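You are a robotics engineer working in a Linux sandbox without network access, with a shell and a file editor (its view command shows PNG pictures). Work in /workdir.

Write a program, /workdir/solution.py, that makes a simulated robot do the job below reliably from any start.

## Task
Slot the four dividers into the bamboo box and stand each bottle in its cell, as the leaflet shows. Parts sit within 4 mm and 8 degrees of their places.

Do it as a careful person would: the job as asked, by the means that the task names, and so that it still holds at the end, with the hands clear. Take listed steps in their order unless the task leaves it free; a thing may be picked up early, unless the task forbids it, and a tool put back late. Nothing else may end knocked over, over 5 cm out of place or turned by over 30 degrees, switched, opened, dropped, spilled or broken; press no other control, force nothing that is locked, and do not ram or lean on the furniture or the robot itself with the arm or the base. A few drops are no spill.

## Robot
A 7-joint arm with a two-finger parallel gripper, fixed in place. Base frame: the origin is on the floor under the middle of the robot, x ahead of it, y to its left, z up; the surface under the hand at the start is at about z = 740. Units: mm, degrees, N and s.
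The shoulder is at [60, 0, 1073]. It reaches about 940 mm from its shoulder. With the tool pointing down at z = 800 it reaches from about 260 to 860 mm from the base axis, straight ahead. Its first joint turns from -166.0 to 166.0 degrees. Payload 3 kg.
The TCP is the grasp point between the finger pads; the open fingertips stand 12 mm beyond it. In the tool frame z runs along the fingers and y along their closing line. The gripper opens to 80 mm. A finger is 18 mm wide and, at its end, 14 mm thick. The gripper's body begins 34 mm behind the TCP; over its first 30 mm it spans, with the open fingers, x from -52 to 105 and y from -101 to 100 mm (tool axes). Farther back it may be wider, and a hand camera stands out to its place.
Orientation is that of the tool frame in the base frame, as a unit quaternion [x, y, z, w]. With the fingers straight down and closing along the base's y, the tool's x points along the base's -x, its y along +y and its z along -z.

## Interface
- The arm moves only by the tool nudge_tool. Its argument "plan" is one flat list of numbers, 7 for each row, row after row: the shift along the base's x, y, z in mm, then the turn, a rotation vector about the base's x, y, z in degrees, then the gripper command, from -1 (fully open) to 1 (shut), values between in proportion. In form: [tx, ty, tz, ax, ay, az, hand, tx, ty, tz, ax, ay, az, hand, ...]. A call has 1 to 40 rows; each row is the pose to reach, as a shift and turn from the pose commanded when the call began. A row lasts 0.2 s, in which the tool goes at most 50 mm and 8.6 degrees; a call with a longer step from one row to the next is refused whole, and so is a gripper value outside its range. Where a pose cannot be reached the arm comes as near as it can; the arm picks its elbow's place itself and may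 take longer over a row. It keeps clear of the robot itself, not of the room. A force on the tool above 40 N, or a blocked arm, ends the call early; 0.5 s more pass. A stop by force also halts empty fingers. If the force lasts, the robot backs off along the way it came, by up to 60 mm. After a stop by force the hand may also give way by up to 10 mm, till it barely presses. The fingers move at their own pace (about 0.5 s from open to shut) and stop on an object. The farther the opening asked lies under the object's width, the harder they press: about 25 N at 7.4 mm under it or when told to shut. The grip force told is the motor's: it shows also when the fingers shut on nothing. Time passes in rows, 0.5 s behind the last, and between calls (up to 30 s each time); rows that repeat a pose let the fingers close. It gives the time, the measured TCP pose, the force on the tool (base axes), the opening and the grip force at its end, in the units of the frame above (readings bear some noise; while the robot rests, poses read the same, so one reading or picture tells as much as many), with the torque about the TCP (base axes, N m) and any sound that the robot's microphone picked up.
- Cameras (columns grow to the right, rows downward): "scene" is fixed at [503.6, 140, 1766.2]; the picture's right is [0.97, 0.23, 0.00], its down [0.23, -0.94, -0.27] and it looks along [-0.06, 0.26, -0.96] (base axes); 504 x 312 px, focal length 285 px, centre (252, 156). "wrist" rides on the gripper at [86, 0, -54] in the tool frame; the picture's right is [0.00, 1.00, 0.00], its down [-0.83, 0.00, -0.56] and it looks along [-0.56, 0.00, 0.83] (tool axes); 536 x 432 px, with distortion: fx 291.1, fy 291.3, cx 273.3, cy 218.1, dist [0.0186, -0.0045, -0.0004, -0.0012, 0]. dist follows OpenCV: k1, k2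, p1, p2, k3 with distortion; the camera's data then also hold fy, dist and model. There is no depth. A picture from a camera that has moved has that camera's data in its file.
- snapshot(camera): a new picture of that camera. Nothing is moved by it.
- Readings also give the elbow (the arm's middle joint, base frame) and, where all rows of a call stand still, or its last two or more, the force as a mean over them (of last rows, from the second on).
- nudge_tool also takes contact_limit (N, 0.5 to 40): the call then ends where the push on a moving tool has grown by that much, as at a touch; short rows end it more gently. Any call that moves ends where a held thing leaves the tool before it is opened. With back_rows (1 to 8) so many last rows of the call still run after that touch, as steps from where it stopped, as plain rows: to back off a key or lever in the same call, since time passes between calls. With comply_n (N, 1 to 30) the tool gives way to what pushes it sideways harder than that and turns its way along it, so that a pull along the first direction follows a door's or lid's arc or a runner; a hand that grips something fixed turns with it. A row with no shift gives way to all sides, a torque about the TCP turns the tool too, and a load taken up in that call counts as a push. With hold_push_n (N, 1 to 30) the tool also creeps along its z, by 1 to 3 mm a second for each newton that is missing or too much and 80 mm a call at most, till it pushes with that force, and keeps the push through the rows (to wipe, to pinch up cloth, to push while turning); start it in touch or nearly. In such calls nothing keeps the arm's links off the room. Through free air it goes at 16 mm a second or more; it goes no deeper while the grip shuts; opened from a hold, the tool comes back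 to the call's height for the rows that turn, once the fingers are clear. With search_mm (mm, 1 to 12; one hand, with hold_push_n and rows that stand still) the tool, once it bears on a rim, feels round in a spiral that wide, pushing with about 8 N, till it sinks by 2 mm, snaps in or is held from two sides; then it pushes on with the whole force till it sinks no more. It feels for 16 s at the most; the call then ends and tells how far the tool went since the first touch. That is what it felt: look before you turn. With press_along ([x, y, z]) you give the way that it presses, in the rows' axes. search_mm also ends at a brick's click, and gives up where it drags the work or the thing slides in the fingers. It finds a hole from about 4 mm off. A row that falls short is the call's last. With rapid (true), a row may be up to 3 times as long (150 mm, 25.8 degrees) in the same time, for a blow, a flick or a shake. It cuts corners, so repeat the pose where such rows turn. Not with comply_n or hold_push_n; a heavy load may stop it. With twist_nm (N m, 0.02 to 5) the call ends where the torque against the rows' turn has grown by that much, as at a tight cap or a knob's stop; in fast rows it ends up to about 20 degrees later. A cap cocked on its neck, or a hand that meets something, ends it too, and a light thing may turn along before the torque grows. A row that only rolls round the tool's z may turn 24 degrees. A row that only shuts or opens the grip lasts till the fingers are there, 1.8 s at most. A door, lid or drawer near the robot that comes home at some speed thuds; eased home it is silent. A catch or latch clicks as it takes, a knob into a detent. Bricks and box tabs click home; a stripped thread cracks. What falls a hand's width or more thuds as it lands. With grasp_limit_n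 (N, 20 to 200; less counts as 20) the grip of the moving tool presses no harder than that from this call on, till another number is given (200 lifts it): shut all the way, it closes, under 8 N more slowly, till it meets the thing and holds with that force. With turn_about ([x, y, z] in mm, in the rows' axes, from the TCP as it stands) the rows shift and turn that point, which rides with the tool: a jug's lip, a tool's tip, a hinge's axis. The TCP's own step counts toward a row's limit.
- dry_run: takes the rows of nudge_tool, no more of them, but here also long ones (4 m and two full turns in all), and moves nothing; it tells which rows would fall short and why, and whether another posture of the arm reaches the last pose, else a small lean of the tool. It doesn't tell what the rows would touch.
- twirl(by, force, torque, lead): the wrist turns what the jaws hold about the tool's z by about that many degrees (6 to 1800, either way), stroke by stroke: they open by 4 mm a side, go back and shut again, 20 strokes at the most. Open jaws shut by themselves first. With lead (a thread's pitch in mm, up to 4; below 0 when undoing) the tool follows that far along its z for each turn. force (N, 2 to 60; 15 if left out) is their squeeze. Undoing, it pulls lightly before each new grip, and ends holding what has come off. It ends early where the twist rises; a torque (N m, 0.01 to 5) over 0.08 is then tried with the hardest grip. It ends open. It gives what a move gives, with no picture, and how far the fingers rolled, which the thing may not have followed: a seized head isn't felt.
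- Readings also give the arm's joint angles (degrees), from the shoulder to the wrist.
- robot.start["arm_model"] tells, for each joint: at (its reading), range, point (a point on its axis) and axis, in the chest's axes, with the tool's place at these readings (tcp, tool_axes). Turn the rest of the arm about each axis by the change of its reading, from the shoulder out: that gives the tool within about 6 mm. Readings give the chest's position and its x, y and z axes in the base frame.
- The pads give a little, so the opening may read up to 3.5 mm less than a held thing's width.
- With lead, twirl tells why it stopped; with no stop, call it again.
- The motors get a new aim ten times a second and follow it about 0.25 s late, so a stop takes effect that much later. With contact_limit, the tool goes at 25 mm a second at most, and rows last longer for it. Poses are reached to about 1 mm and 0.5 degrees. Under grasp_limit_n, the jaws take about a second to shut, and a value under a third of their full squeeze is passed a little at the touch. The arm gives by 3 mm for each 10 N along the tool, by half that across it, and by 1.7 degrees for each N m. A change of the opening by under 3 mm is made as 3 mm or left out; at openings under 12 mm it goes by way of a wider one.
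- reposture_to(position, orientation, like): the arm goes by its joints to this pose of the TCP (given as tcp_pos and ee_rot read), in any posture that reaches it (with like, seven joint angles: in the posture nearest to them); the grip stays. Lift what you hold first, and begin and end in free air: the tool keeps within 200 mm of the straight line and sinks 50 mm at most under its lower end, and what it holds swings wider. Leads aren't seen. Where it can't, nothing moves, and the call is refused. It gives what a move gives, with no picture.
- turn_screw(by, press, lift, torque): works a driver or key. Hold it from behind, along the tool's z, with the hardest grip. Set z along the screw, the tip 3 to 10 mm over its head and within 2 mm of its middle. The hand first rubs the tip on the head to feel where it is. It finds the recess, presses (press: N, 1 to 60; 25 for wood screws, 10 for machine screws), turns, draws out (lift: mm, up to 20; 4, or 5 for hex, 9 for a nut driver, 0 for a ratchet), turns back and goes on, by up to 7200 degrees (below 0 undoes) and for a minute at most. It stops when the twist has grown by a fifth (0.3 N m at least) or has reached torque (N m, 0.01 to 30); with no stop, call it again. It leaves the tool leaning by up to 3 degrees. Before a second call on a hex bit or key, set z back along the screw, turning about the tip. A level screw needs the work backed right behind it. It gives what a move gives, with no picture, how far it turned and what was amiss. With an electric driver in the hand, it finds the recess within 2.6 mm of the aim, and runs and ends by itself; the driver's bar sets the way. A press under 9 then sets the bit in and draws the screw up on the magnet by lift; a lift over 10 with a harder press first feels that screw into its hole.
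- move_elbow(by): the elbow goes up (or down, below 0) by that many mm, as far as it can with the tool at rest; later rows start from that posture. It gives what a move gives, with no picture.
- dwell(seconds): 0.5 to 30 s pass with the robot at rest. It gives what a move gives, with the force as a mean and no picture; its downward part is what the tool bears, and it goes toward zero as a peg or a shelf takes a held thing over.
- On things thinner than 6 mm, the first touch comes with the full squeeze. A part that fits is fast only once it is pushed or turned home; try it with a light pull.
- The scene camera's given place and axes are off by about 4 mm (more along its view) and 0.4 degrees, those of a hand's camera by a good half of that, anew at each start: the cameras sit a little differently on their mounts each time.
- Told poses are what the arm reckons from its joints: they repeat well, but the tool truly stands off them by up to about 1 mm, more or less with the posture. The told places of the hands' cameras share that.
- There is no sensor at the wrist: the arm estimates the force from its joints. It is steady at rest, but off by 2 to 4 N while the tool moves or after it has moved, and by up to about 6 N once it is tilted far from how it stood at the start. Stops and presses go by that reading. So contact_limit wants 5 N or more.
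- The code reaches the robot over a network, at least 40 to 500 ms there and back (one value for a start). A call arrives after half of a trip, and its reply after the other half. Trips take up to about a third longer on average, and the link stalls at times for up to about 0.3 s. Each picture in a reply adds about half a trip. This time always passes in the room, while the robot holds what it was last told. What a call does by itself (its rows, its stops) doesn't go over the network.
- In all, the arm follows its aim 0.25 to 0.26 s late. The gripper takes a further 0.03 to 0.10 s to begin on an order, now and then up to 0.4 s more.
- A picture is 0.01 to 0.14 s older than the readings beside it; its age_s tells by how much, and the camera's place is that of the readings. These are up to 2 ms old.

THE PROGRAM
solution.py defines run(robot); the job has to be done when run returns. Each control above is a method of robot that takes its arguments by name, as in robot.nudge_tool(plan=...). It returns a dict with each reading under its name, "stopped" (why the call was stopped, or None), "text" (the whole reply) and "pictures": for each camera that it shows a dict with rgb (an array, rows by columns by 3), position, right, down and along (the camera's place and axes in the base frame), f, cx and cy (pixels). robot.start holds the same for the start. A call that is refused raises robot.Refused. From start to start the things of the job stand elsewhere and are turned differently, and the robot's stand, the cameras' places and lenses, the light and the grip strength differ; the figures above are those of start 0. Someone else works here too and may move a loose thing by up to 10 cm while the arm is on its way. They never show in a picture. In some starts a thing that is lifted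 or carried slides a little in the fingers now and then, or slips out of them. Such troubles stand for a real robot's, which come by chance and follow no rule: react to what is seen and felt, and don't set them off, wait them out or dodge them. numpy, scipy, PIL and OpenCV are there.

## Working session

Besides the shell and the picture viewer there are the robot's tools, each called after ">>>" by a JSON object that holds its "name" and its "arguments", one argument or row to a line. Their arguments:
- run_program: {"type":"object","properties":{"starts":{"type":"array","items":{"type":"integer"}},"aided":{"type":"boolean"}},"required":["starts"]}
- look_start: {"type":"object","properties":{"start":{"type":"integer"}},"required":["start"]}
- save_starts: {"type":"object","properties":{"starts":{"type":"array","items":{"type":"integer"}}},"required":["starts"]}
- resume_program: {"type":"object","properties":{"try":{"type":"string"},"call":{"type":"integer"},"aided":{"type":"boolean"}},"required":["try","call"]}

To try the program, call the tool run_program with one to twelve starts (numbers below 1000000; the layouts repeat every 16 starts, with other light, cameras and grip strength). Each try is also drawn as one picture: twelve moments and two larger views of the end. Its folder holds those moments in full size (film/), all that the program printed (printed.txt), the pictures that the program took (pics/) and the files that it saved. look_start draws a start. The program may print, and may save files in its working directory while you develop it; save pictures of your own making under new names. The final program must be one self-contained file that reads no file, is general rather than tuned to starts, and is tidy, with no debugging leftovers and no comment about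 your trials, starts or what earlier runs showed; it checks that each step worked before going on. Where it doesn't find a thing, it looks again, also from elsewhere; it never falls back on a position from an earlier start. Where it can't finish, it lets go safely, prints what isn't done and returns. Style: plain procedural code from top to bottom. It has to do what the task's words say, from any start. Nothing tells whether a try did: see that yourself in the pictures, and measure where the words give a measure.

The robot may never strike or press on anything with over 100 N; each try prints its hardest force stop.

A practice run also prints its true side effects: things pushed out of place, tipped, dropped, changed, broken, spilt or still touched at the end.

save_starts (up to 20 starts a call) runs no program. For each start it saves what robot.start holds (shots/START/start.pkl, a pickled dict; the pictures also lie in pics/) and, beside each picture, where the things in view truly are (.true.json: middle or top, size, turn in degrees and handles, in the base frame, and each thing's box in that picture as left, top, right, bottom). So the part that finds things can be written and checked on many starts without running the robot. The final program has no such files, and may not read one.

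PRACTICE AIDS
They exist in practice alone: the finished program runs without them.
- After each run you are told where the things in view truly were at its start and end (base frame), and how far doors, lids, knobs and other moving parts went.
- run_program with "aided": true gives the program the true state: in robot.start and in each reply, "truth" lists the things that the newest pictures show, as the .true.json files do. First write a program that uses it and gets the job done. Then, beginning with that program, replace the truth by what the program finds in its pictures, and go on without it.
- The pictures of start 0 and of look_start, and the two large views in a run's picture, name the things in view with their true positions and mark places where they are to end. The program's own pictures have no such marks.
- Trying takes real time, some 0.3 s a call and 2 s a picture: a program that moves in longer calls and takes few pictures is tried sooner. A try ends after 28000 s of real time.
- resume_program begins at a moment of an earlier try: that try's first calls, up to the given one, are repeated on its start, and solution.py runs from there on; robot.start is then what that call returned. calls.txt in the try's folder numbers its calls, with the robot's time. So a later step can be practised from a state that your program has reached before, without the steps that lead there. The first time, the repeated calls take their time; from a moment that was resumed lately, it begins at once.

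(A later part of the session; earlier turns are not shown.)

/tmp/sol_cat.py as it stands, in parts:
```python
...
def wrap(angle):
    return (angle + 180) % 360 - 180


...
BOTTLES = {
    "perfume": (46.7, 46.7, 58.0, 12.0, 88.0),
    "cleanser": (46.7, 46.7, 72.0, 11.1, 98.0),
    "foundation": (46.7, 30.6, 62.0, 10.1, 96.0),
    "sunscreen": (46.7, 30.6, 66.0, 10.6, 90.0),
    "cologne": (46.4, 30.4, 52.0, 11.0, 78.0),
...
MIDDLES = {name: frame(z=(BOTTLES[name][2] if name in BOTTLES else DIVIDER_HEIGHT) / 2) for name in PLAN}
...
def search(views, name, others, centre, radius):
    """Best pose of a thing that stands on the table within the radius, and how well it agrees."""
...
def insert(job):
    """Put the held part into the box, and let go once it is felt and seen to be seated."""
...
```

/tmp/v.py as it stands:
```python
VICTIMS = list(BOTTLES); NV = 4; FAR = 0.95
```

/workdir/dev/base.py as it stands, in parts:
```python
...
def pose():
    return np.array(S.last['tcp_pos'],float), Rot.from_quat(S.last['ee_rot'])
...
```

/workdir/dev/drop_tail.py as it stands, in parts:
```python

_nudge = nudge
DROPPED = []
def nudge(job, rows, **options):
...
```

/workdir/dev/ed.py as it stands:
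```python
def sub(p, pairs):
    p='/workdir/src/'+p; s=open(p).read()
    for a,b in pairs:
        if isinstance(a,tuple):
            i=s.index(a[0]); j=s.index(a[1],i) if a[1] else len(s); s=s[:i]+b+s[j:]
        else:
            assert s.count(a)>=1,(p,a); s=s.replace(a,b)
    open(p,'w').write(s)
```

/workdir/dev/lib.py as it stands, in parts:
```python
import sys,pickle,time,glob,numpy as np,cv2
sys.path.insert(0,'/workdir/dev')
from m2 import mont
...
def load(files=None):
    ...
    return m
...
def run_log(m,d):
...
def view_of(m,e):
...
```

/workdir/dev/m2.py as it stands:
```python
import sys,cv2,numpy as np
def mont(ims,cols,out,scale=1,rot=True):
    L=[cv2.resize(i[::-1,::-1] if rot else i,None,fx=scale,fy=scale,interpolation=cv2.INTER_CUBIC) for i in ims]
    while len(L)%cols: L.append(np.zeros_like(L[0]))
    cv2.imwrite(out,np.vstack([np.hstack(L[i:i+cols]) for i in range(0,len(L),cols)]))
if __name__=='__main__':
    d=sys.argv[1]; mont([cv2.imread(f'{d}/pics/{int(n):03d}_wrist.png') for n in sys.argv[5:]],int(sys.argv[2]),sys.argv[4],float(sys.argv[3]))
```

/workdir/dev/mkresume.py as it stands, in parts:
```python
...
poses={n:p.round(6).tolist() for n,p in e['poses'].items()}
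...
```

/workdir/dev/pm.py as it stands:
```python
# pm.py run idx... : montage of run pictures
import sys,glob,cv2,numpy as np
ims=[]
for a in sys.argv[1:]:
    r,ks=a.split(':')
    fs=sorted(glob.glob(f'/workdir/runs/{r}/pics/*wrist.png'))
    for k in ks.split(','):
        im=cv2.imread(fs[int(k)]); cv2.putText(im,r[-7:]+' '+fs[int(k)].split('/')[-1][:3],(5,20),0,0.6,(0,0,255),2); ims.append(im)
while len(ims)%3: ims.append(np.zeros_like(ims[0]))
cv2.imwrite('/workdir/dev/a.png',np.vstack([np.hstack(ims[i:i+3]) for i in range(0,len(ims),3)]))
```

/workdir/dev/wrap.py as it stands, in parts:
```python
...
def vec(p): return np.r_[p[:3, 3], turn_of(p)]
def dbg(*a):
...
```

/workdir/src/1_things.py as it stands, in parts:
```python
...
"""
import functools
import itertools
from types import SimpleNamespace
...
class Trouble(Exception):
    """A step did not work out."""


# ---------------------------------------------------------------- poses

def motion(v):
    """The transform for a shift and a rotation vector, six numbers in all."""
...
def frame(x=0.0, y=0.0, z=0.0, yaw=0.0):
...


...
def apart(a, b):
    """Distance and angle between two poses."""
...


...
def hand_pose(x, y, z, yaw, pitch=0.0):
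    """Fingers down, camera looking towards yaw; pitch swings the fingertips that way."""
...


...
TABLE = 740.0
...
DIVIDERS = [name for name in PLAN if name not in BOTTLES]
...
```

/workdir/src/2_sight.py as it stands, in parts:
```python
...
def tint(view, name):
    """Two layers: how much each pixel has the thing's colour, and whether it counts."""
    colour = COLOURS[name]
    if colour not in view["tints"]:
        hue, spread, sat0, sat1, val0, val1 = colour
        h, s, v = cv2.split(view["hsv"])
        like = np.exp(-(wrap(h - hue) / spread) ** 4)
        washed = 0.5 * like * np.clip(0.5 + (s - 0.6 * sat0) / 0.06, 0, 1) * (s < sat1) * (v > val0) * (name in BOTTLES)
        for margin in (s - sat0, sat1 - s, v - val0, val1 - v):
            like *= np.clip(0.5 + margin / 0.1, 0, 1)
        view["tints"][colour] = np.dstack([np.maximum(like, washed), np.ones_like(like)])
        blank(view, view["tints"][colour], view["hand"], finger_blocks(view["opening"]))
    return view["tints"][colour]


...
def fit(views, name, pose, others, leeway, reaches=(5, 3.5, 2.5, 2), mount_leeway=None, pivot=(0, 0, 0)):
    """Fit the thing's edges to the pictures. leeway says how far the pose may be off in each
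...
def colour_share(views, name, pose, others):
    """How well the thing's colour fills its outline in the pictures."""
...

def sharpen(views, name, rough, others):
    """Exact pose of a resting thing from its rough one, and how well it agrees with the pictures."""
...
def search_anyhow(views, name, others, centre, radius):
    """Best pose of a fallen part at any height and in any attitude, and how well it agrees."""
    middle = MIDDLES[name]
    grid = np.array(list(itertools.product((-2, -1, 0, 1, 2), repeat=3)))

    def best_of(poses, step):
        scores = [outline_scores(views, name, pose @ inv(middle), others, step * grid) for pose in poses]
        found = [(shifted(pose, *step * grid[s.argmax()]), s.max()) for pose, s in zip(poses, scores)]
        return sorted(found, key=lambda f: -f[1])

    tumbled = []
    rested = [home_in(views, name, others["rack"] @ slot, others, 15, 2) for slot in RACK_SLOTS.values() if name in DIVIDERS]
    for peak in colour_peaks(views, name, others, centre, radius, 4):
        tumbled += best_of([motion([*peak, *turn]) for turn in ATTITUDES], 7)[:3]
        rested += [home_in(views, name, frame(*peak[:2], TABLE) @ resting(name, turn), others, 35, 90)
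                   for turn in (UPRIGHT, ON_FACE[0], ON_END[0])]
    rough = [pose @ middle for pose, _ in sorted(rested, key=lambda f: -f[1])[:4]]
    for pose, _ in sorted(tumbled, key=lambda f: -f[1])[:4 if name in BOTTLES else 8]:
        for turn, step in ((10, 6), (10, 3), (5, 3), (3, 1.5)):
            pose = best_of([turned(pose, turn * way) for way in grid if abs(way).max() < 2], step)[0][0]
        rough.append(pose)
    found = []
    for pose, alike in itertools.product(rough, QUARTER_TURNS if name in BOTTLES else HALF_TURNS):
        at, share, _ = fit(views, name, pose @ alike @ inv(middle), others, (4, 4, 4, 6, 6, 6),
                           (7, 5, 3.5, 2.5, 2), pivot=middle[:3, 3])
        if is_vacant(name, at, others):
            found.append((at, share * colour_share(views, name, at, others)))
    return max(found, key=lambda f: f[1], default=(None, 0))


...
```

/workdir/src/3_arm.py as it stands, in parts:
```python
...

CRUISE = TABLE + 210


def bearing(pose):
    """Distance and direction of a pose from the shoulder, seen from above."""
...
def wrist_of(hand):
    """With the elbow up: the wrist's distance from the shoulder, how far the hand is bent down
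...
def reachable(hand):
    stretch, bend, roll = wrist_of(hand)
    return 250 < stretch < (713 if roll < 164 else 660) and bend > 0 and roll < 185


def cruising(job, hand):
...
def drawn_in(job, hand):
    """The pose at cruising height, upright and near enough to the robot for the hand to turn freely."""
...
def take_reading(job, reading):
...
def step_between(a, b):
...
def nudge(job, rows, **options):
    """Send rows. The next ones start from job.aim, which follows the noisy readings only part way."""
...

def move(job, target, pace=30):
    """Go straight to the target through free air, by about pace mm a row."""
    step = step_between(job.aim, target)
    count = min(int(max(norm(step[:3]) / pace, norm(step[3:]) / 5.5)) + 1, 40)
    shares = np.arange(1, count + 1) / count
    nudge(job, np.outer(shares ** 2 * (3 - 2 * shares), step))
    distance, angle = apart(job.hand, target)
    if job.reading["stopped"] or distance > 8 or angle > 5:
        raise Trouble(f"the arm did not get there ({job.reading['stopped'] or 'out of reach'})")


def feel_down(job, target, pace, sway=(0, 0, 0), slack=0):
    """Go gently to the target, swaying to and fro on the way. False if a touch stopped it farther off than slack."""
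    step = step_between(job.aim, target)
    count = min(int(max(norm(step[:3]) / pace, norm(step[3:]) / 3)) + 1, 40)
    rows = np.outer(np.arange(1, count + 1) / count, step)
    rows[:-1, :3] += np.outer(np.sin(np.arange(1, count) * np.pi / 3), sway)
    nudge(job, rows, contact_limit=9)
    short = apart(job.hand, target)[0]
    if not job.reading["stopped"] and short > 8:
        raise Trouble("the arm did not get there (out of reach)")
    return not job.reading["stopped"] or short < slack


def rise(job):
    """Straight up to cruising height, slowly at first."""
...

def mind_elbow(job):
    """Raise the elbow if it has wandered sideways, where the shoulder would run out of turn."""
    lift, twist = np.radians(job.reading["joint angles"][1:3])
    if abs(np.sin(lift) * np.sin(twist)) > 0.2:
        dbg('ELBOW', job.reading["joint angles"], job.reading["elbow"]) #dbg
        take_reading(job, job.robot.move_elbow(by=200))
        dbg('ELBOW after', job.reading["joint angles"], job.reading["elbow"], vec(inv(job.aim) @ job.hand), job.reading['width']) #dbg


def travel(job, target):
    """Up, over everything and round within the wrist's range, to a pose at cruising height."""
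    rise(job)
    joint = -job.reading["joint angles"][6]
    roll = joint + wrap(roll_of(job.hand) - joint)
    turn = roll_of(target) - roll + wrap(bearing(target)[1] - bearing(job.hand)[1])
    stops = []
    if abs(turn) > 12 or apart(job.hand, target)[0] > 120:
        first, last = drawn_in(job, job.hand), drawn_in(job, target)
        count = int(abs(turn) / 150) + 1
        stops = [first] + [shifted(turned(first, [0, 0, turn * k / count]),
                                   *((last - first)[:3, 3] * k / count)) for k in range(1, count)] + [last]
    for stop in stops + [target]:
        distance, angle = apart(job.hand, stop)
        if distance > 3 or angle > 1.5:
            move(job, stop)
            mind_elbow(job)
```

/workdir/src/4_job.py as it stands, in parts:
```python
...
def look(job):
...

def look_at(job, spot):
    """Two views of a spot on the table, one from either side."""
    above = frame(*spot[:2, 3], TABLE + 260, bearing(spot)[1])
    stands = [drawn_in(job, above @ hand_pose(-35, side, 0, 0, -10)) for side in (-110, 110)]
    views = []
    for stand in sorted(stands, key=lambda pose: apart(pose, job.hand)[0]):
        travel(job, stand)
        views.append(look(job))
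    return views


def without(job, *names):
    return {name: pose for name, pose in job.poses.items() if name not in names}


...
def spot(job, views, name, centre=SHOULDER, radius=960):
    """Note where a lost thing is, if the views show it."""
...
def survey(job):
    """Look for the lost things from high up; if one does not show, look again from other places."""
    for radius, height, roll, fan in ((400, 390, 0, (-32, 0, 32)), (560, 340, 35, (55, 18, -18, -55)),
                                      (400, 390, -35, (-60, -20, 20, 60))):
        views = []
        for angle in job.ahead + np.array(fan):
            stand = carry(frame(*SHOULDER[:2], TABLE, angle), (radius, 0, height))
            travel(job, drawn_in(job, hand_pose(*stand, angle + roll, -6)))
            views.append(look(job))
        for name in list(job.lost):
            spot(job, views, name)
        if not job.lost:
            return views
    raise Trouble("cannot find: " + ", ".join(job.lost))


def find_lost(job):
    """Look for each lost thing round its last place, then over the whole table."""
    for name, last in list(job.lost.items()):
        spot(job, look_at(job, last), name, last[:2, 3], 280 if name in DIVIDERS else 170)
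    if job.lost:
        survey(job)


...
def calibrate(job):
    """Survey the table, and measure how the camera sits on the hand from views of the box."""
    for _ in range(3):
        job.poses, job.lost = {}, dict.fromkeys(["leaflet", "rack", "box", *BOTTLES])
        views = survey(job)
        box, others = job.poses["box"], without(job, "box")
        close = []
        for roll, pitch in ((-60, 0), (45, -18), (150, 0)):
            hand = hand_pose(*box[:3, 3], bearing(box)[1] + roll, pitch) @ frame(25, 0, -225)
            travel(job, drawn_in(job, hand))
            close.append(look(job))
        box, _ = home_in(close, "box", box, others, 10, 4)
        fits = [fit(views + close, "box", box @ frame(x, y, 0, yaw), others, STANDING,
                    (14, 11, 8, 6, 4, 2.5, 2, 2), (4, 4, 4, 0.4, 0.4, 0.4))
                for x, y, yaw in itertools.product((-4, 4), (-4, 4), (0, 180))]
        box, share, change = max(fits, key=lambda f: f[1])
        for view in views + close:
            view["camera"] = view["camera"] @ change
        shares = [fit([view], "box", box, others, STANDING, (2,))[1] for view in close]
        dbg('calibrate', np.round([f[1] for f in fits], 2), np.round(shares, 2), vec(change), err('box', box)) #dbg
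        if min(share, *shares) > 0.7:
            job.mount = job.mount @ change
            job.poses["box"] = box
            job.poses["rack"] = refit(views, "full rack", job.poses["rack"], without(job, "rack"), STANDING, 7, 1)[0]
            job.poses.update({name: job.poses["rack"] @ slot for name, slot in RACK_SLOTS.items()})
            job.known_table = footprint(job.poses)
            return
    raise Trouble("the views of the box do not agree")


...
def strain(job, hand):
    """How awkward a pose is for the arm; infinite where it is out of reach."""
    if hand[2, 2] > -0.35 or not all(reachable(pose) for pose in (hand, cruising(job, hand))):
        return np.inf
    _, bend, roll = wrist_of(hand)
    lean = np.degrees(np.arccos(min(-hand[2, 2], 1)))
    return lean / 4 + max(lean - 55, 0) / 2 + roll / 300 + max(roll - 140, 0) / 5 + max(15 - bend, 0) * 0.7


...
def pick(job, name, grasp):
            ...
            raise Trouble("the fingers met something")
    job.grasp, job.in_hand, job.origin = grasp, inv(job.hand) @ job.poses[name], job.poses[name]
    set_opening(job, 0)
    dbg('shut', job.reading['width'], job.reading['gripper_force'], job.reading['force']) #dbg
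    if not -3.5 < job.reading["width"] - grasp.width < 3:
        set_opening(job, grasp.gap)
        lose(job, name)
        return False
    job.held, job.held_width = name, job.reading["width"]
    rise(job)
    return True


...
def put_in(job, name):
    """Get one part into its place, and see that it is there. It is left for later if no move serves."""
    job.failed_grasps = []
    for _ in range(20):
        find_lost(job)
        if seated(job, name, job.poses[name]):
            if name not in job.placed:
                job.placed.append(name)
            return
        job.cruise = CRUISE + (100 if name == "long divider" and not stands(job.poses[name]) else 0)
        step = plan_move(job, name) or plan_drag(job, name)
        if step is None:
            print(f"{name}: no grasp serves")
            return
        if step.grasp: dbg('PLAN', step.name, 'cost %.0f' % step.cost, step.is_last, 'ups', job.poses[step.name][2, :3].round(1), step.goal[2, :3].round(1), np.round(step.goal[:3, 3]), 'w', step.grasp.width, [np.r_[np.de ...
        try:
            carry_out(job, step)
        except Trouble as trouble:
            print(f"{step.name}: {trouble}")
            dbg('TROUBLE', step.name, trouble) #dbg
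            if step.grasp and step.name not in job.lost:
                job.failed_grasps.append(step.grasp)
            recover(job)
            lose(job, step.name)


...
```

```bash
cd /workdir/dev; export OMP_NUM_THREADS=1; cat > t44.py <<'E'
from lib import *
m=load(); R=[]; I=[]
for d in sorted(glob.glob('../runs/02[015]_*')):
    r=d.split('/')[-1]; L=run_log(m,r); n='hair oil'
    for l in open(d+'/dbg.txt'):
        if 'measure hair oil' in l or 'inspect hair oil' in l:
            k=int(l.split()[2][1:]); e=L[k]
            if n not in e['poses']: continue
            oth={a:b for a,b in e['poses'].items() if a!=n}
            if 'measure' in l: R.append(m.sharpen([view_of(m,e)],n,e['poses'][n],oth)[1])
            else:
                V=[view_of(m,L[k-1]),view_of(m,e)]; p=m.fit(V,n,e['poses'][n],oth,m.LOOSE)[0]; I.append(m.colour_share(V,n,p,oth))
print(np.percentile(R,[0,5,25,50,75]),np.percentile(I,[0,5,25,50,75]))
E
python3 t44.py
cat > /tmp/e.py <<'E'
import sys; sys.path.insert(0,'/workdir/dev')
from ed import sub
sub('2_sight.py',[("""        like = np.exp(-(wrap(h - hue) / spread) ** 4)
""","""        yellowing = 36 * np.clip(v - 0.85, 0, 0.25) if name == "hair oil" else 0
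        like = np.exp(-(wrap(h - yellowing - hue) / spread) ** 4)
"""),
("""    middle = MIDDLES[name]
    grid = np""","""    middle = MIDDLES[name]
    others = {other: at for other, at in others.items()
              if other not in BOTTLES or colour_share(views, other, at, {}) > 0.4}
    grid = np"""),
('''in any attitude, and how well it agrees."""''','''in any attitude, and how well it agrees.
    It may have knocked bottles aside, so only those count that still show in their places."""'''),
])
E
python3 /tmp/e.py; python3 t44.py; time python3 bcases.py 220 16 18 20
```

```text
27
16 ok  025_start10 p41 perfum was 0.40 q 0.61 d 1 off 54 z 763 t 13
18 ok  025_start10 p67 cleans was 0.09 q 0.64 d 1 off 169 z 763 t 13
20 ok  025_start14 p82 hair o was 0.04 q 0.62 d 1 off 69 z 755 t 10Traceback (most recent call last):
  File "/workdir/dev/t44.py", line 4, in <module>
    r=d.split('/')[-1]; L=run_log(m,r); n='hair oil'
                          ~~~~~~~^^^^^
  File "/workdir/dev/lib.py", line 41, in run_log
    L=pickle.load(open(glob.glob(f'/workdir/runs/{d}/log.pkl')[0],'rb'))
                       ~~~~~~~~~~~~~~~~~~~~~~~~~~~~~~~~~~~~~~~^^^
IndexError: list index out of range
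Traceback (most recent call last):
  File "/workdir/dev/t44.py", line 4, in <module>
    r=d.split('/')[-1]; L=run_log(m,r); n='hair oil'
                          ~~~~~~~^^^^^
  File "/workdir/dev/lib.py", line 41, in run_log
    L=pickle.load(open(glob.glob(f'/workdir/runs/{d}/log.pkl')[0],'rb'))
                       ~~~~~~~~~~~~~~~~~~~~~~~~~~~~~~~~~~~~~~~^^^
IndexError: list index out of range

real	0m23.740s
user	0m36.661s
sys	0m0.112s
```

```bash
cd /workdir/dev; export OMP_NUM_THREADS=1; sed -i "s#glob.glob('../runs/02\[015\]_\*')):#glob.glob('../runs/02[015]_*')):\n    if not glob.glob(d+'/log.pkl'): continue#" t44.py; sed "s#m=load();#m=load(sorted(glob.glob('/workdir/dev/src_v4/[0-9]_*.py')));#" t44.py > t44b.py; python3 t44b.py & python3 t44.py > /tmp/o.txt; wait; cat /tmp/o.txt; grep -v " move " ../runs/025_start13/dbg.txt | tail -22 | cut -c1-200; ls ../runs/025_start13/pics | tail -12; cat ../runs/025_start13/printed.txt | tail
```

```text
[0.3  0.32 0.38 0.46 0.53] [0.36 0.36 0.43 0.49 0.55]
[0.32 0.42 0.48 0.55 0.61] [0.36 0.38 0.43 0.49 0.55]
133 c59 p17 measure box 0.97 TRUE d=[0.4 0.4 0.1] yaw=-0.4 tilt=0/0.0
139 c61 p18 held short divider 1 0.9 change [ 0.5  -0.    0.06 -0.04 -0.04  0.05] TRUE d=[ 0.2 -0.5  0.3] yaw=-0.0 tilt=0/0.4
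139 c61 p18 measure box 0.92 TRUE d=[0.2 0.1 0.1] yaw=-0.4 tilt=0/0.0
150 c66 p18 TEXT [44.1, 568.1, 786.5] [-0.7, 1.2, 2.5] stopped in row 8: the force on the tool changed by []
152 c67 p19 held short divider 1 0.94 change [ 0.24 -0.    0.27  0.1  -0.09 -0.02] TRUE d=[ 0.6 -0.2  0.6] yaw=-0.3 tilt=0/0.3
152 c67 p19 seat [-0.25 -0.25  0.49 -0.1  -0.3   0.03]
166 c74 p21 inspect box 0.97 TRUE d=[-0.1 -0.7  0.1] yaw=-0.1 tilt=0/0.0
166 c74 p21 inspect short divider 1 share 0.87 colour 0.50 [-0.67 -0.16  0.26  0.21  0.42  0.07] TRUE d=[-0.4  0.   0.4] yaw=0.0 tilt=0/0.5
166 c74 p21 ===== short divider 2
166 c74 p21 PLAN short divider 2 cost 1 True ups [0. 0. 1.] [-0. -0.  1.] [ 64. 514. 748.] w 5 [[0, 689, 56, 7], [0, 421, 20, 73]]
166 c74 p21 grasp short divider 2 [ -25.    0.   39. -180.    0.    0.] 5 roll 38
170 c75 p21 ELBOW [75.8, 34.7, 25.7, 90.6, -16.9, 58.6, -28.5] [83.9, 243.0, 1290.0]
172 c76 p21 ELBOW after [85.8, 32.7, 13.3, 90.9, -8.4, 57.4, -33.2] [57.9, 238.9, 1296.2] [ 0.16  0.05 -0.16 -0.   -0.    0.01] 79.9
173 c78 p22 measure short divider 2 0.89 TRUE d=[ 0.9 -0.8  0. ] yaw=-0.2 tilt=0/0.0
179 c80 p23 measure short divider 2 0.93 TRUE d=[ 0.7 -0.9  0. ] yaw=-0.1 tilt=0/0.0
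184 c83 p23 shut 5.2 44.2 [-0.3, 0.9, 2.5]
186 c85 p23 TEXT [-31.8, 766.8, 950.6] [-1.6, 1.3, -1.2] stopped in row 5: the held thing left the tool; th ['heard: thud']
188 c85 p23 TROUBLE short divider 2 it slipped out of the fingers
195 c90 p25 candidates [0.0, 0.0]
195 c90 p25 spot short divider 2 0.0 TRUE d=[-433.8   96.8    8.1] yaw=-102.1 tilt=180/0.0
223 c96 p28 candidates [0.0, 0.0]
223 c96 p28 spot short divider 2 0.0 TRUE d=[-437.7  103.1    8.1] yaw=-100.8 tilt=180/0.0
101_wrist.json
101_wrist.png
110_wrist.json
110_wrist.png
113_wrist.json
113_wrist.png
116_wrist.json
116_wrist.png
118_wrist.json
118_wrist.png
120_wrist.json
120_wrist.png
victims ['hair oil', 'cleanser', 'foundation', 'sunscreen']
short divider 2: it slipped out of the fingers
Stopped: the arm did not get there (out of reach)
Not done: short divider 2, short divider 3, perfume, cleanser, foundation, sunscreen, cologne, hair oil, red polish, pink polish
cpu 61, time 245, calls 97, pictures 29
```

```bash
cd /workdir/dev; export OMP_NUM_THREADS=1; python3 -c "
from lib import *
m=load(); L=run_log(m,'025_start13')
for k in (24,25,26,27,28): print(k, L[k]['hand'][:3,3], L[k]['truth'].get('short divider 2'))
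print({n:p[:3,3].round() for n,p in L[23]['poses'].items()})"; tail -5 ../runs/025_start13/dbg.txt | cut -c1-250; python3 pm.py 025_start13:24,25,26,27,28,29
```

```text
24 [-112.44  674.57  999.54] {'name': 'short divider', 'centre': [-154.0, 901.0, 763.0], 'size': [100.0, 5.0, 46.0], 'yaw': 132.0, 'tilt': 180, 'foot_top_z': [740.0, 786.0]}
25 [ 97.38 695.17 999.37] {'name': 'short divider', 'centre': [-154.0, 901.0, 763.0], 'size': [100.0, 5.0, 46.0], 'yaw': 132.0, 'tilt': 180, 'foot_top_z': [740.0, 786.0]}
26 [ 371.23  250.13 1129.84] {'name': 'short divider', 'centre': [-154.0, 901.0, 763.0], 'size': [100.0, 5.0, 46.0], 'yaw': 132.0, 'tilt': 180, 'foot_top_z': [740.0, 786.0]}
27 [ 190.71  377.43 1130.  ] {'name': 'short divider', 'centre': [-154.0, 901.0, 763.0], 'size': [100.0, 5.0, 46.0], 'yaw': 132.0, 'tilt': 180, 'foot_top_z': [740.0, 786.0]}
28 [ -28.66  389.37 1130.03] {'name': 'short divider', 'centre': [-154.0, 901.0, 763.0], 'size': [100.0, 5.0, 46.0], 'yaw': 132.0, 'tilt': 180, 'foot_top_z': [740.0, 786.0]}
{'leaflet': array([360., 748., 746.]), 'rack': array([  0., 763., 740.]), 'box': array([ 56., 528., 740.]), 'perfume': array([150., 628., 740.]), 'cleanser': array([595., 463., 740.]), 'foundation': array([231., 589., 740.]), 'sunscreen': array([397., 217., 740.]), 'cologne': array([368., 449., 740.]), 'hair oil': array([485., 349., 740.]), 'red polish': array([311., 484., 740.]), 'pink polish': array([359., 363., 740.]), 'long divider': array([ 49., 524., 748.]), 'short divider 1': array([ 36., 563., 748.]), 'short divider 2': array([-14., 749., 748.]), 'short divider 3': array([-42., 721., 748.])}
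220 c93 p26 move [-180.1  127.1   -0.    -0.1   -0.    31.9] err [-0.09  0.58 -0.31  0.02  0.08  0.34] F [-0.9, 0.3, 0.7] [ 73 -24  -2 134  -1  77   1] w 0.0 
223 c95 p27 move [-220.    12.3   -0.1    0.     0.    32.1] err [ 0.47  0.26 -0.15  0.17 -0.11 -0.22] F [-1.6, -0.1, 1.1] [ 89 -25  12 134   5  77  -5] w 0.0 
223 c96 p28 candidates [0.0, 0.0]
223 c96 p28 spot short divider 2 0.0 TRUE d=[-437.7  103.1    8.1] yaw=-100.8 tilt=180/0.0
245 c97 p28 move [-238.9   64.4  -50.1   -0.1    0.    57.9] err [85.85 -6.24 -8.07 -2.35  0.13 19.73] F [-2.2, 1.6, 1.9] [151  -7 -30 121  -6  72 -17] w 0.0 
```

View /workdir/dev/a.png

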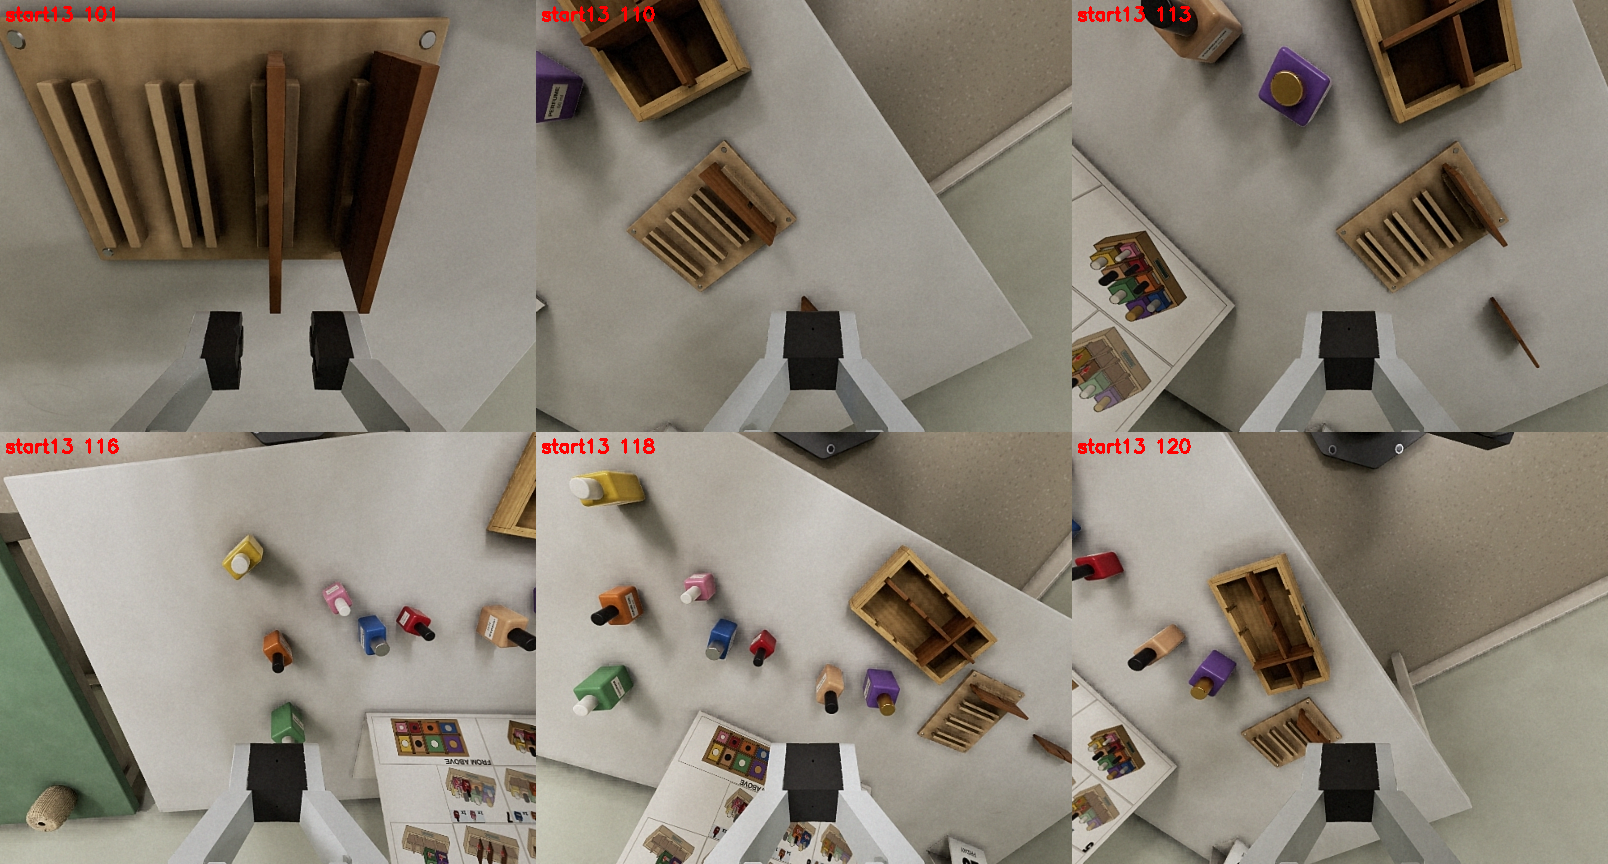

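```bash
cd /workdir/dev; export OMP_NUM_THREADS=1; cat > /tmp/e.py <<'E'
import sys; sys.path.insert(0,'/workdir/dev')
from ed import sub
sub('1_things.py',[("import functools\n","import contextlib\nimport functools\n"),
('''    """A step did not work out."""
''','''    """A step did not work out."""


class OutOfReach(Trouble):
    """The arm fell short of a pose."""
''')])
sub('3_arm.py',[("(713 if roll","(709 if roll"),
(("def move(job","def feel_down"),'''def mind_elbow(job, limit=0.2):
    """Raise the elbow if it has wandered sideways, where the shoulder would run out of turn."""
    lift, twist = np.radians(job.reading["joint angles"][1:3])
    if abs(np.sin(lift) * np.sin(twist)) >= limit:
        dbg('ELBOW', job.reading["joint angles"], job.reading["elbow"]) #dbg
        take_reading(job, job.robot.move_elbow(by=200))
        dbg('ELBOW after', job.reading["joint angles"], job.reading["elbow"], vec(inv(job.aim) @ job.hand), job.reading['width']) #dbg


def move(job, target, pace=30):
    """Go straight to the target through free air, by about pace mm a row."""
    for _ in range(3):
        step = step_between(job.aim, target)
        count = min(int(max(norm(step[:3]) / pace, norm(step[3:]) / 5.5)) + 1, 40)
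        shares = np.arange(1, count + 1) / count
        nudge(job, np.outer(shares ** 2 * (3 - 2 * shares), step))
        if job.reading["stopped"]:
            raise Trouble(f"the arm did not get there ({job.reading['stopped']})")
        distance, angle = apart(job.hand, target)
        if distance < 8 and angle < 5:
            return
        dbg('SHORT', round(distance), round(angle), job.reading['text'][:400]) #dbg
        mind_elbow(job, 0)
    raise OutOfReach("the arm does not reach there")


'''),
('''        raise Trouble("the arm did not get there (out of reach)")''','''        raise OutOfReach("the arm does not reach there")'''),
(('''def mind_elbow(job):''','def travel'),''),
])
sub('4_job.py',[
(("def look_at(job","def without"),'''def look_from(job, stand):
    """A view from the stand, or from as near to it as the arm gets. Empty fingers open out of the way."""
    if not job.held:
        job.opening = 80
    with contextlib.suppress(OutOfReach):
        travel(job, drawn_in(job, stand))
    return look(job)


def look_at(job, spot):
    """Two views of a spot on the table, one from either side."""
    above = frame(*spot[:2, 3], TABLE + 260, bearing(spot)[1])
    stands = [above @ hand_pose(-35, side, 0, 0, -10) for side in (-110, 110)]
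    return [look_from(job, stand) for stand in sorted(stands, key=lambda pose: apart(pose, job.hand)[0])]


'''),
("""            travel(job, drawn_in(job, hand_pose(*stand, angle + roll, -6)))
            views.append(look(job))
""","""            views.append(look_from(job, hand_pose(*stand, angle + roll, -6)))
"""),
("""        close = []
        for roll, pitch in ((-60, 0), (45, -18), (150, 0)):
            hand = hand_pose(*box[:3, 3], bearing(box)[1] + roll, pitch) @ frame(25, 0, -225)
            travel(job, drawn_in(job, hand))
            close.append(look(job))
""","""        close = [look_from(job, hand_pose(*box[:3, 3], bearing(box)[1] + roll, pitch) @ frame(25, 0, -225))
                 for roll, pitch in ((-60, 0), (45, -18), (150, 0))]
"""),
("280 if name in DIVIDERS else 170)","280 if name in DIVIDERS else 220)"),
("for pose in (hand, cruising(job, hand))):","for pose in (hand, hand @ frame(z=-42), cruising(job, hand))):"),
("""    _, bend, roll = wrist_of(hand)
    lean""","""    stretch, bend, roll = wrist_of(hand)
    lean"""),
("""    return lean / 4 + max(lean - 55, 0) / 2 + roll / 300 + max(roll - 140, 0) / 5 + max(15 - bend, 0) * 0.7
""","""    excess = np.maximum([lean - 55, roll - 140, 15 - bend, stretch - 690], 0)
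    return lean / 4 + roll / 300 + excess @ (0.5, 0.2, 0.7, 0.5)
"""),
])
E
python3 /tmp/e.py; cat mkresume.py; tail -8 ../runs/025_start13/calls.txt | cut -c1-150; grep -h " passed\|fell short\|falls short" ../runs/025_start13/*.txt | cut -c1-300 | tail -3; cat wrap.py | head -70
```

```text
# mkresume.py run pic [lost names...]  -> /tmp/resume_tail.py
from lib import *
m=load(); L=run_log(m,sys.argv[1]); k=int(sys.argv[2]); e=L[k]
poses={n:p.round(6).tolist() for n,p in e['poses'].items()}
lost={}
for n in NAMES:
    if n not in poses or n==e['held']:
        for j in range(k,-1,-1):
            if n in L[j]['poses']: lost[n]=L[j]['poses'][n].round(6).tolist(); break
        poses.pop(n,None)
for a in sys.argv[3:]:
    n,x,y=a.split(','); lost[n]=m.frame(float(x),float(y),740).tolist(); poses.pop(n,None)
print('call',e['calls'],'lost',{n:np.round(np.array(p)[:3,3]) for n,p in lost.items()},'placed',len(e['placed']))
open('/tmp/resume_tail.py','w').write(f'''
def calibrate(job):
    job.poses = {{n: np.array(p) for n, p in {poses!r}.items()}}
    job.lost = {{n: np.array(p) for n, p in {lost!r}.items()}}
    job.placed = {e['placed']!r}
    job.mount = np.array({(np.linalg.inv(e['hand'])@e['camera']).tolist()!r})
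    job.known_table = np.array({m.footprint(L[min(7,len(L)-1)]['poses']).tolist()!r}, np.float32)
    G.truth = {e['truth']!r}
_run2 = run
def run(robot):
    s = dict(robot.dwell(seconds=0.5))
    s['pictures'] = {{c: robot.snapshot(camera=c)['pictures'][c] for c in ('wrist', 'scene')}}
    class R:
        start = s; Refused = robot.Refused
        def __getattr__(self, k): return getattr(robot, k)
    _run2(R())
''')
90 195.4 s snapshot
91 217.3 s nudge_tool
92 217.6 s snapshot
93 220.2 s nudge_tool
94 220.5 s snapshot
95 223.1 s nudge_tool
96 223.3 s snapshot
97 244.8 s nudge_tool


# ======== development wrapper
import pickle, time, copy
np.set_printoptions(precision=2, suppress=True, linewidth=220)
G = SimpleNamespace(truth={}, log=[], job=None, lines=[], calls=0, raw=None)
_NAMES = ['box','long divider','short divider 1','short divider 2','short divider 3','perfume','cleanser','foundation','sunscreen','cologne','hair oil','red polish','pink polish']
def vec(p): return np.r_[p[:3, 3], turn_of(p)]
def dbg(*a):
    t = G.job.reading['time'] if G.job else 0
    G.lines.append(' '.join(str(x) for x in ('%.0f c%d p%d' % (t, G.calls, len(G.log) - 1), *a)))
def note_truth(th):
    if not th: return
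    G.raw = th
    for t in th:
        cands = [n for n in _NAMES if n.split()[0] in t['name'] or (n.endswith('polish') and 'polish' in t['name'])]
        if not cands: continue
        if len(cands) > 1:
            if all(c in G.truth for c in cands):
                c = np.array(t['centre'])
                def d(n):
                    r = norm(np.array(G.truth[n]['centre']) - c)
                    if G.job and G.job.held == n: r = min(r, norm((G.job.hand @ G.job.in_hand)[:3, 3] + [0, 0, 30] - c))
                    return r
                cands = [min(cands, key=d)]
            else: cands = [c for c in cands if c not in G.truth]
        G.truth[cands[0]] = t
def err(name, pose):
    t = G.truth.get(name)
    if t is None or pose is None: return ''
    h = BOTTLES[name][4] / 2 if name in BOTTLES else 19 if name == 'box' else 23
    d = frame(yaw=-t['yaw'])[:3, :3] @ (carry(pose, (0, 0, h)) - t['centre'])
    y = wrap(heading(pose) - t['yaw'])
    if name in BOTTLES: y = (y + 90) % 180 - 90
    return 'TRUE d=%s yaw=%.1f tilt=%s/%.1f' % (np.round(d, 1), y, t['tilt'], np.degrees(np.arccos(min(pose[2, 2], 1))))
class Proxy:
    def __init__(s, r): s.r = r; s.start = r.start; s.Refused = r.Refused
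    def __getattr__(s, k):
        f = getattr(s.r, k)
        def g(**kw):
            G.calls += 1
            out = f(**kw)
            if k == 'snapshot':
                note_truth(out.get('truth')); G.pic = out['pictures'][kw['camera']]
            elif out.get('stopped') or 'thud' in out.get('text', '') or 'sound' in out.get('text', '').lower(): dbg('TEXT', out.get('tcp_pos'), out.get('force'), str(out.get('stopped'))[:50], [l for l in out['text'].splitlines() if 'thud' in l or 'sound' in l.lower() or 'heard' in l])
            return out
        return g
_look, _take, _run = look, take_reading, run
def take_reading(job, reading):
    G.job = job; _take(job, reading)
def look(job):
    v = _look(job)
    pic = dict(G.pic); pic['rgb'] = cv2.imencode('.png', pic['rgb'])[1]
    G.log.append(dict(pic=pic, camera=v['camera'], hand=v['hand'], opening=v['opening'], poses=dict(job.poses), held=job.held, placed=list(job.placed), truth=dict(G.truth), calls=G.calls))
    return v
def run(robot):
    t0 = time.process_time()
    note_truth(robot.start.get('truth'))
    try: _run(Proxy(robot))
    except Exception:
        import traceback; print(traceback.format_exc()[-1500:])
    open('dbg.txt', 'w').write('\n'.join(G.lines) + '\n')
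    pickle.dump(G.log, open('log.pkl', 'wb'))
    print('cpu %.0f, time %.0f, calls %d, pictures %d' % (time.process_time() - t0, G.job.reading['time'], G.calls, len(G.log)))
```

```bash
cd /workdir; cat > /tmp/sl.py <<'E'
import glob,re
n=0
for d in sorted(glob.glob('runs/0*/dbg.txt')):
    L=open(d).read().splitlines(); n+=1
    for i,l in enumerate(L):
        if 'slipped' in l and not any('FORCED' in x for x in L[max(0,i-6):i]):
            mv=[x for x in L[max(0,i-4):i] if ' move ' in x]; tx=[x for x in L[max(0,i-4):i] if 'TEXT' in x]
            a=re.search(r'move \[(.*?)\]',mv[-1])[1].split() if mv else ''
            z=re.search(r'TEXT \[.*?, .*?, (.*?)\]',tx[-1])[1] if tx and 'TEXT [' in tx[-1] else ''
            print(d.split('/')[1][:11],l.split('TROUBLE')[-1][:14],a[:3],z)
print(n)
E
python3 /tmp/sl.py | tail -40; grep -h " gone " runs/02[01]*/dbg.txt | cut -c1-90 | head -20
```

```text
011_start10  short divider ['0.', '0.', '35.'] 821.1
011_start13  cologne it sl ['0.', '0.', '106.1'] 950.0
011_start6  short divider ['0.', '0.', '35.'] 819.1
011_start7  short divider ['0.', '0.', '35.'] 821.1
012_start21  pink polish i ['0.', '0.', '35.'] 845.0
012_start21  pink polish i ['-277.1', '237.4', '0.'] 949.5
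012_start29  foundation it ['0.', '0.', '35.'] 861.9
012_start29  foundation it ['0.', '0.', '35.'] 862.0
015_start17  short divider ['0.', '0.', '35.'] 819.6
015_start17  cleanser it s ['0.', '0.', '85.9'] 949.5
015_start28  perfume it sl ['0.', '0.', '35.'] 854.2
015_start28  foundation it ['0.', '0.', '35.'] 862.1
015_start28  sunscreen it  ['0.', '0.', '35.'] 790.8
015_start28  cologne it sl ['0.', '0.', '35.'] 841.8
017_start18  pink polish i ['0.', '0.', '35.'] 845.8
017_start18  pink polish i ['3.', '290.9', '-0.2'] 949.6
017_start27  red polish it ['0.', '0.', '35.'] 845.8
019_start21  long divider  ['0.', '0.', '127.9'] 939.1
021_start37  perfume it sl ['0.', '0.', '96.1'] 948.9
021_start37  hair oil it s ['0.', '0.', '100.2'] 950.6
021_start39  red polish it ['0.', '0.', '35.'] 846.2
021_start39  red polish it ['55.3', '42.8', '-0.1'] 949.9
023_start5  long divider  ['0.', '0.', '35.'] 812.4
025_start1  long divider  ['0.', '0.', '35.'] 822.1
025_start1  perfume it sl ['-294.', '120.5', '-0.2'] 949.7
025_start1  cologne it sl ['0.', '0.', '35.'] 841.7
025_start1  cologne it sl ['0.2', '0.', '0.2'] 950.2
025_start13  short divider ['0.', '0.', '127.9'] 950.6
025_start14  hair oil it s ['209.3', '-187.1', '-0.1'] 950.3
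025_start14  pink polish i ['0.2', '-0.', '0.1'] 949.6
025_start14  pink polish i ['0.', '0.', '35.'] 792.7
025_start14  pink polish i ['0.', '0.', '35.'] 794.3
83
```

```bash
cd /workdir/dev; export OMP_NUM_THREADS=1; cat > /tmp/e.py <<'E'
import sys; sys.path.insert(0,'/workdir/dev')
from ed import sub
sub('3_arm.py',[("CRUISE = TABLE + 210\n","""# Heights at which the hand travels, so that what it holds just clears the bottles: as a rule,
# with a level divider, and with the long divider hanging on end.
CRUISE, LOW_CRUISE, HIGH_CRUISE = TABLE + 210, TABLE + 170, TABLE + 310
"""),
('''to a pose at cruising height."""
    rise(job)
''','''to a pose at cruising height.
    Empty fingers open on the way, out of the camera's view."""
    rise(job)
    if not job.held:
        job.opening = 80
''')])
sub('4_job.py',[
(''' Empty fingers open out of the way."""
    if not job.held:
        job.opening = 80
''','''"""
'''),
("""    job.opening = 80
    travel(""","    travel("),
("""    job.held, job.held_width = name, job.reading["width"]
""","""    job.held, job.held_width = name, job.reading["width"]
    if name in DIVIDERS and grasp.for_box and job.origin[2, 2] > 0.995:
        job.cruise = LOW_CRUISE
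"""),
("""CRUISE + (100 if name == "long divider" and not stands(job.poses[name]) else 0)""","""HIGH_CRUISE if name == "long divider" and not stands(job.poses[name]) else CRUISE"""),
])
E
python3 /tmp/e.py; python3 mkresume.py 025_start13 23; cat >> /tmp/resume_tail.py <<'E'
def find_lost(job):
    job.lost = {'short divider 2': frame(-14, 749, 740)}; job.poses.pop('short divider 2', None)
    survey(job)
E
cd ..; python3 dev/build.py /tmp/resume_tail.py
```

```text
call 80 lost {} placed 2
1650 lines
```

>>> {"name": "resume_program", "arguments": {
  "try": "025_start13",
  "call": 90,
  "aided": true
}}

```text
start 13: the program ran to its end; ended at 387 s after 61 calls; force stops 0; side effects: none; picture: runs/026_start13/film.png
truly, at the start (base frame, mm): bamboo box middle [56.0, 531.0, 759.0], turned -60.0 degrees; long divider middle [42.0, 806.0, 771.0], turned -45.0 degrees; short divider middle [14.0, 778.0, 771.0], turned -45.0 degrees; short divider middle [-14.0, 750.0, 771.0], turned -45.0 degrees; short divider middle [-42.0, 721.0, 771.0], turned -45.0 degrees; perfume bottle middle [149.0, 627.0, 784.0], turned 63.0 degrees; cleanser bottle middle [592.0, 463.0, 789.0], turned -104.0 degrees; foundation bottle middle [231.0, 589.0, 788.0], turned -136.0 degrees; sunscreen bottle middle [397.0, 218.0, 785.0], turned -10.0 degrees; cologne bottle middle [367.0, 449.0, 779.0], turned -130.0 degrees; hair oil bottle middle [483.0, 349.0, 782.0], turned -108.0 degrees; nail polish bottle middle [310.0, 483.0, 780.0], turned 21.0 degrees; nail polish bottle middle [359.0, 364.0, 780.0], turned 163.0 degrees; leaflet middle [435.0, 805.0, 873.0], turned -52.0 degrees
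truly, at the end (base frame, mm): bamboo box middle [57.0, 528.0, 759.0], turned -60.0 degrees; long divider middle [49.0, 524.0, 771.0], turned -60.0 degrees; short divider middle [36.0, 563.0, 771.0], turned 30.0 degrees; short divider middle [-154.0, 901.0, 763.0], turned 132.0 degrees; short divider middle [195.0, 346.0, 790.0], turned 117.0 degrees; perfume bottle middle [149.0, 627.0, 784.0], turned 63.0 degrees; cleanser bottle middle [592.0, 463.0, 789.0], turned -104.0 degrees; foundation bottle middle [231.0, 589.0, 788.0], turned -136.0 degrees; sunscreen bottle middle [397.0, 218.0, 785.0], turned -10.0 degrees; cologne bottle middle [367.0, 449.0, 779.0], turned -130.0 degrees; hair oil bottle middle [483.0, 349.0, 782.0], turned -108.0 degrees; nail polish bottle middle [310.0, 483.0, 780.0], turned 21.0 degrees; nail polish bottle middle [359.0, 364.0, 780.0], turned 163.0 degrees
short divider 2: no grasp serves
short divider 3: it slipped out of the fingers
Traceback (most recent call last):
  File "solution.py", line 1626, in run
    try: _run(Proxy(robot))
         ~~~~^^^^^^^^^^^^^^
  File "solution.py", line 1563, in run
    do_stage(job, names)
    ~~~~~~~~^^^^^^^^^^^^
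  File "solution.py", line 1546, in do_stage
    put_in(job, name)
    ~~~~~~^^^^^^^^^^^
  File "solution.py", line 1519, in put_in
    if seated(job, name, job.poses[name]):
                         ~~~~~~~~~^^^^^^
KeyError: 'short divider 3'

cpu 144, time 386, calls 58, pictures 22
```

```bash
cd /workdir; grep -E "SHORT|ELBOW|spot|TROUBLE|TEXT" runs/026_start13/dbg.txt | cut -c1-330; grep -B3 -A3 TROUBLE runs/026_start13/dbg.txt | cut -c1-200
```

```text
214 c10 p4 spot short divider 2 0.57 TRUE d=[-6.7  1.7  5.4] yaw=-179.8 tilt=180/177.7
254 c16 p7 spot short divider 2 0.57 TRUE d=[ 0.4 -1.5  0. ] yaw=179.4 tilt=180/180.0
304 c33 p12 spot short divider 2 0 
328 c34 p12 SHORT 87 20 time: 328.5
328 c34 p12 ELBOW [152.1, -7.6, -30.5, 121.0, -6.0, 71.3, -16.6] [54.0, 50.1, 1396.2]
330 c35 p12 ELBOW after [152.0, -7.6, -30.5, 121.0, -6.1, 71.3, -16.4] [54.0, 50.1, 1396.2] [ 0.05  0.08  0.11  0.1  -0.04  0.11] 5.2
331 c36 p12 SHORT 87 20 time: 330.6
331 c36 p12 ELBOW [152.0, -7.6, -30.5, 120.9, -6.0, 71.3, -16.4] [54.0, 50.1, 1396.2]
332 c37 p12 ELBOW after [152.1, -7.5, -30.4, 120.9, -6.0, 71.3, -16.4] [53.9, 51.0, 1395.9] [-0.61  0.23  0.14  0.01 -0.   -0.15] 5.2
333 c38 p12 SHORT 86 20 time: 332.7
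333 c38 p12 ELBOW [152.1, -7.5, -30.4, 120.9, -6.0, 71.3, -16.4] [53.9, 51.0, 1395.9]
334 c39 p12 ELBOW after [152.1, -7.5, -30.4, 120.9, -6.0, 71.3, -16.4] [53.9, 51.0, 1395.9] [-0.  0.  0.  0.  0. -0.] 5.2
345 c46 p16 spot short divider 2 0 
371 c47 p16 ELBOW [61.0, -36.1, -43.0, 133.9, -19.1, 79.1, 53.2] [43.0, -146.9, 1364.1]
372 c48 p16 ELBOW after [34.3, -27.3, -21.7, 134.6, -5.9, 75.6, 41.1] [14.2, -69.1, 1388.9] [ 0.04  0.02 -0.34 -0.28 -0.03  0.08] 5.2
376 c52 p18 TEXT [170.7, 359.3, 1130.0] [-1.0, 3.0, 2.3] stopped in row 6: the held thing left the tool; th ['heard: thud']
378 c52 p18 TROUBLE short divider 3 it slipped out of the fingers
386 c58 p21 spot short divider 2 0.56 TRUE d=[-6.1  1.3  4.9] yaw=180.0 tilt=180/177.7
376 c50 p17 move [-139.8  235.2    0.1   -0.1   -0.1   39.9] err [-0.07  0.43 -0.01  0.07  0.15  0.01] F [-1.0, 0.1, 2.0] [ 54 -25  -4 134   2  76  34] w 5.2 
376 c52 p18 TEXT [170.7, 359.3, 1130.0] [-1.0, 3.0, 2.3] stopped in row 6: the held thing left the tool; th ['heard: thud']
378 c52 p18 move [-258.3   89.9    0.     0.1   -0.    40. ] err [ -31.51 -118.87   -3.31   -1.64    0.06   17.84] F [-1.0, 3.0, 2.3] [ 65 -30   5 138   6  77  30] w 0.0 stopped in row 6: the held thi
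378 c52 p18 TROUBLE short divider 3 it slipped out of the fingers
380 c53 p18 move [ 201.1 -108.8    0.     0.2    0.1    0.9] err [-0.35 -0.43 -0.14 -0.02 -0.06 -0.16] F [-3.1, 1.7, 1.6] [ 54 -25 -13 134  -5  77   5] w 79.9 
383 c55 p19 move [-180.3  127.2   -0.    -0.     0.    31.9] err [0.21 0.04 0.12 0.12 0.14 0.35] F [-0.8, 0.8, 1.2] [ 70 -24   1 134   0  77   0] w 79.9 
386 c57 p20 move [-220.1   12.5    0.     0.1    0.1   32.1] err [ 0.05  0.17  0.11 -0.1  -0.06  0.09] F [-1.9, 1.7, 2.8] [ 86 -25  15 134   6  77  -6] w 79.9 
```

```bash
cd /workdir; python3 - <<'E'
import sys; sys.path.insert(0,'/workdir/dev')
from ed import sub
sub('3_arm.py',[('''by about pace mm a row."""
    for _ in range(3):''','''by about pace mm a row."""
    for _ in range(2):''')])
E
echo "VICTIMS = DIVIDERS; NV = 2; FAR = 0.95" > /tmp/v.py; python3 dev/build.py dev/drop_tail.py /tmp/v.py; cp -r src dev/src_v5
```

```text
1647 lines
```

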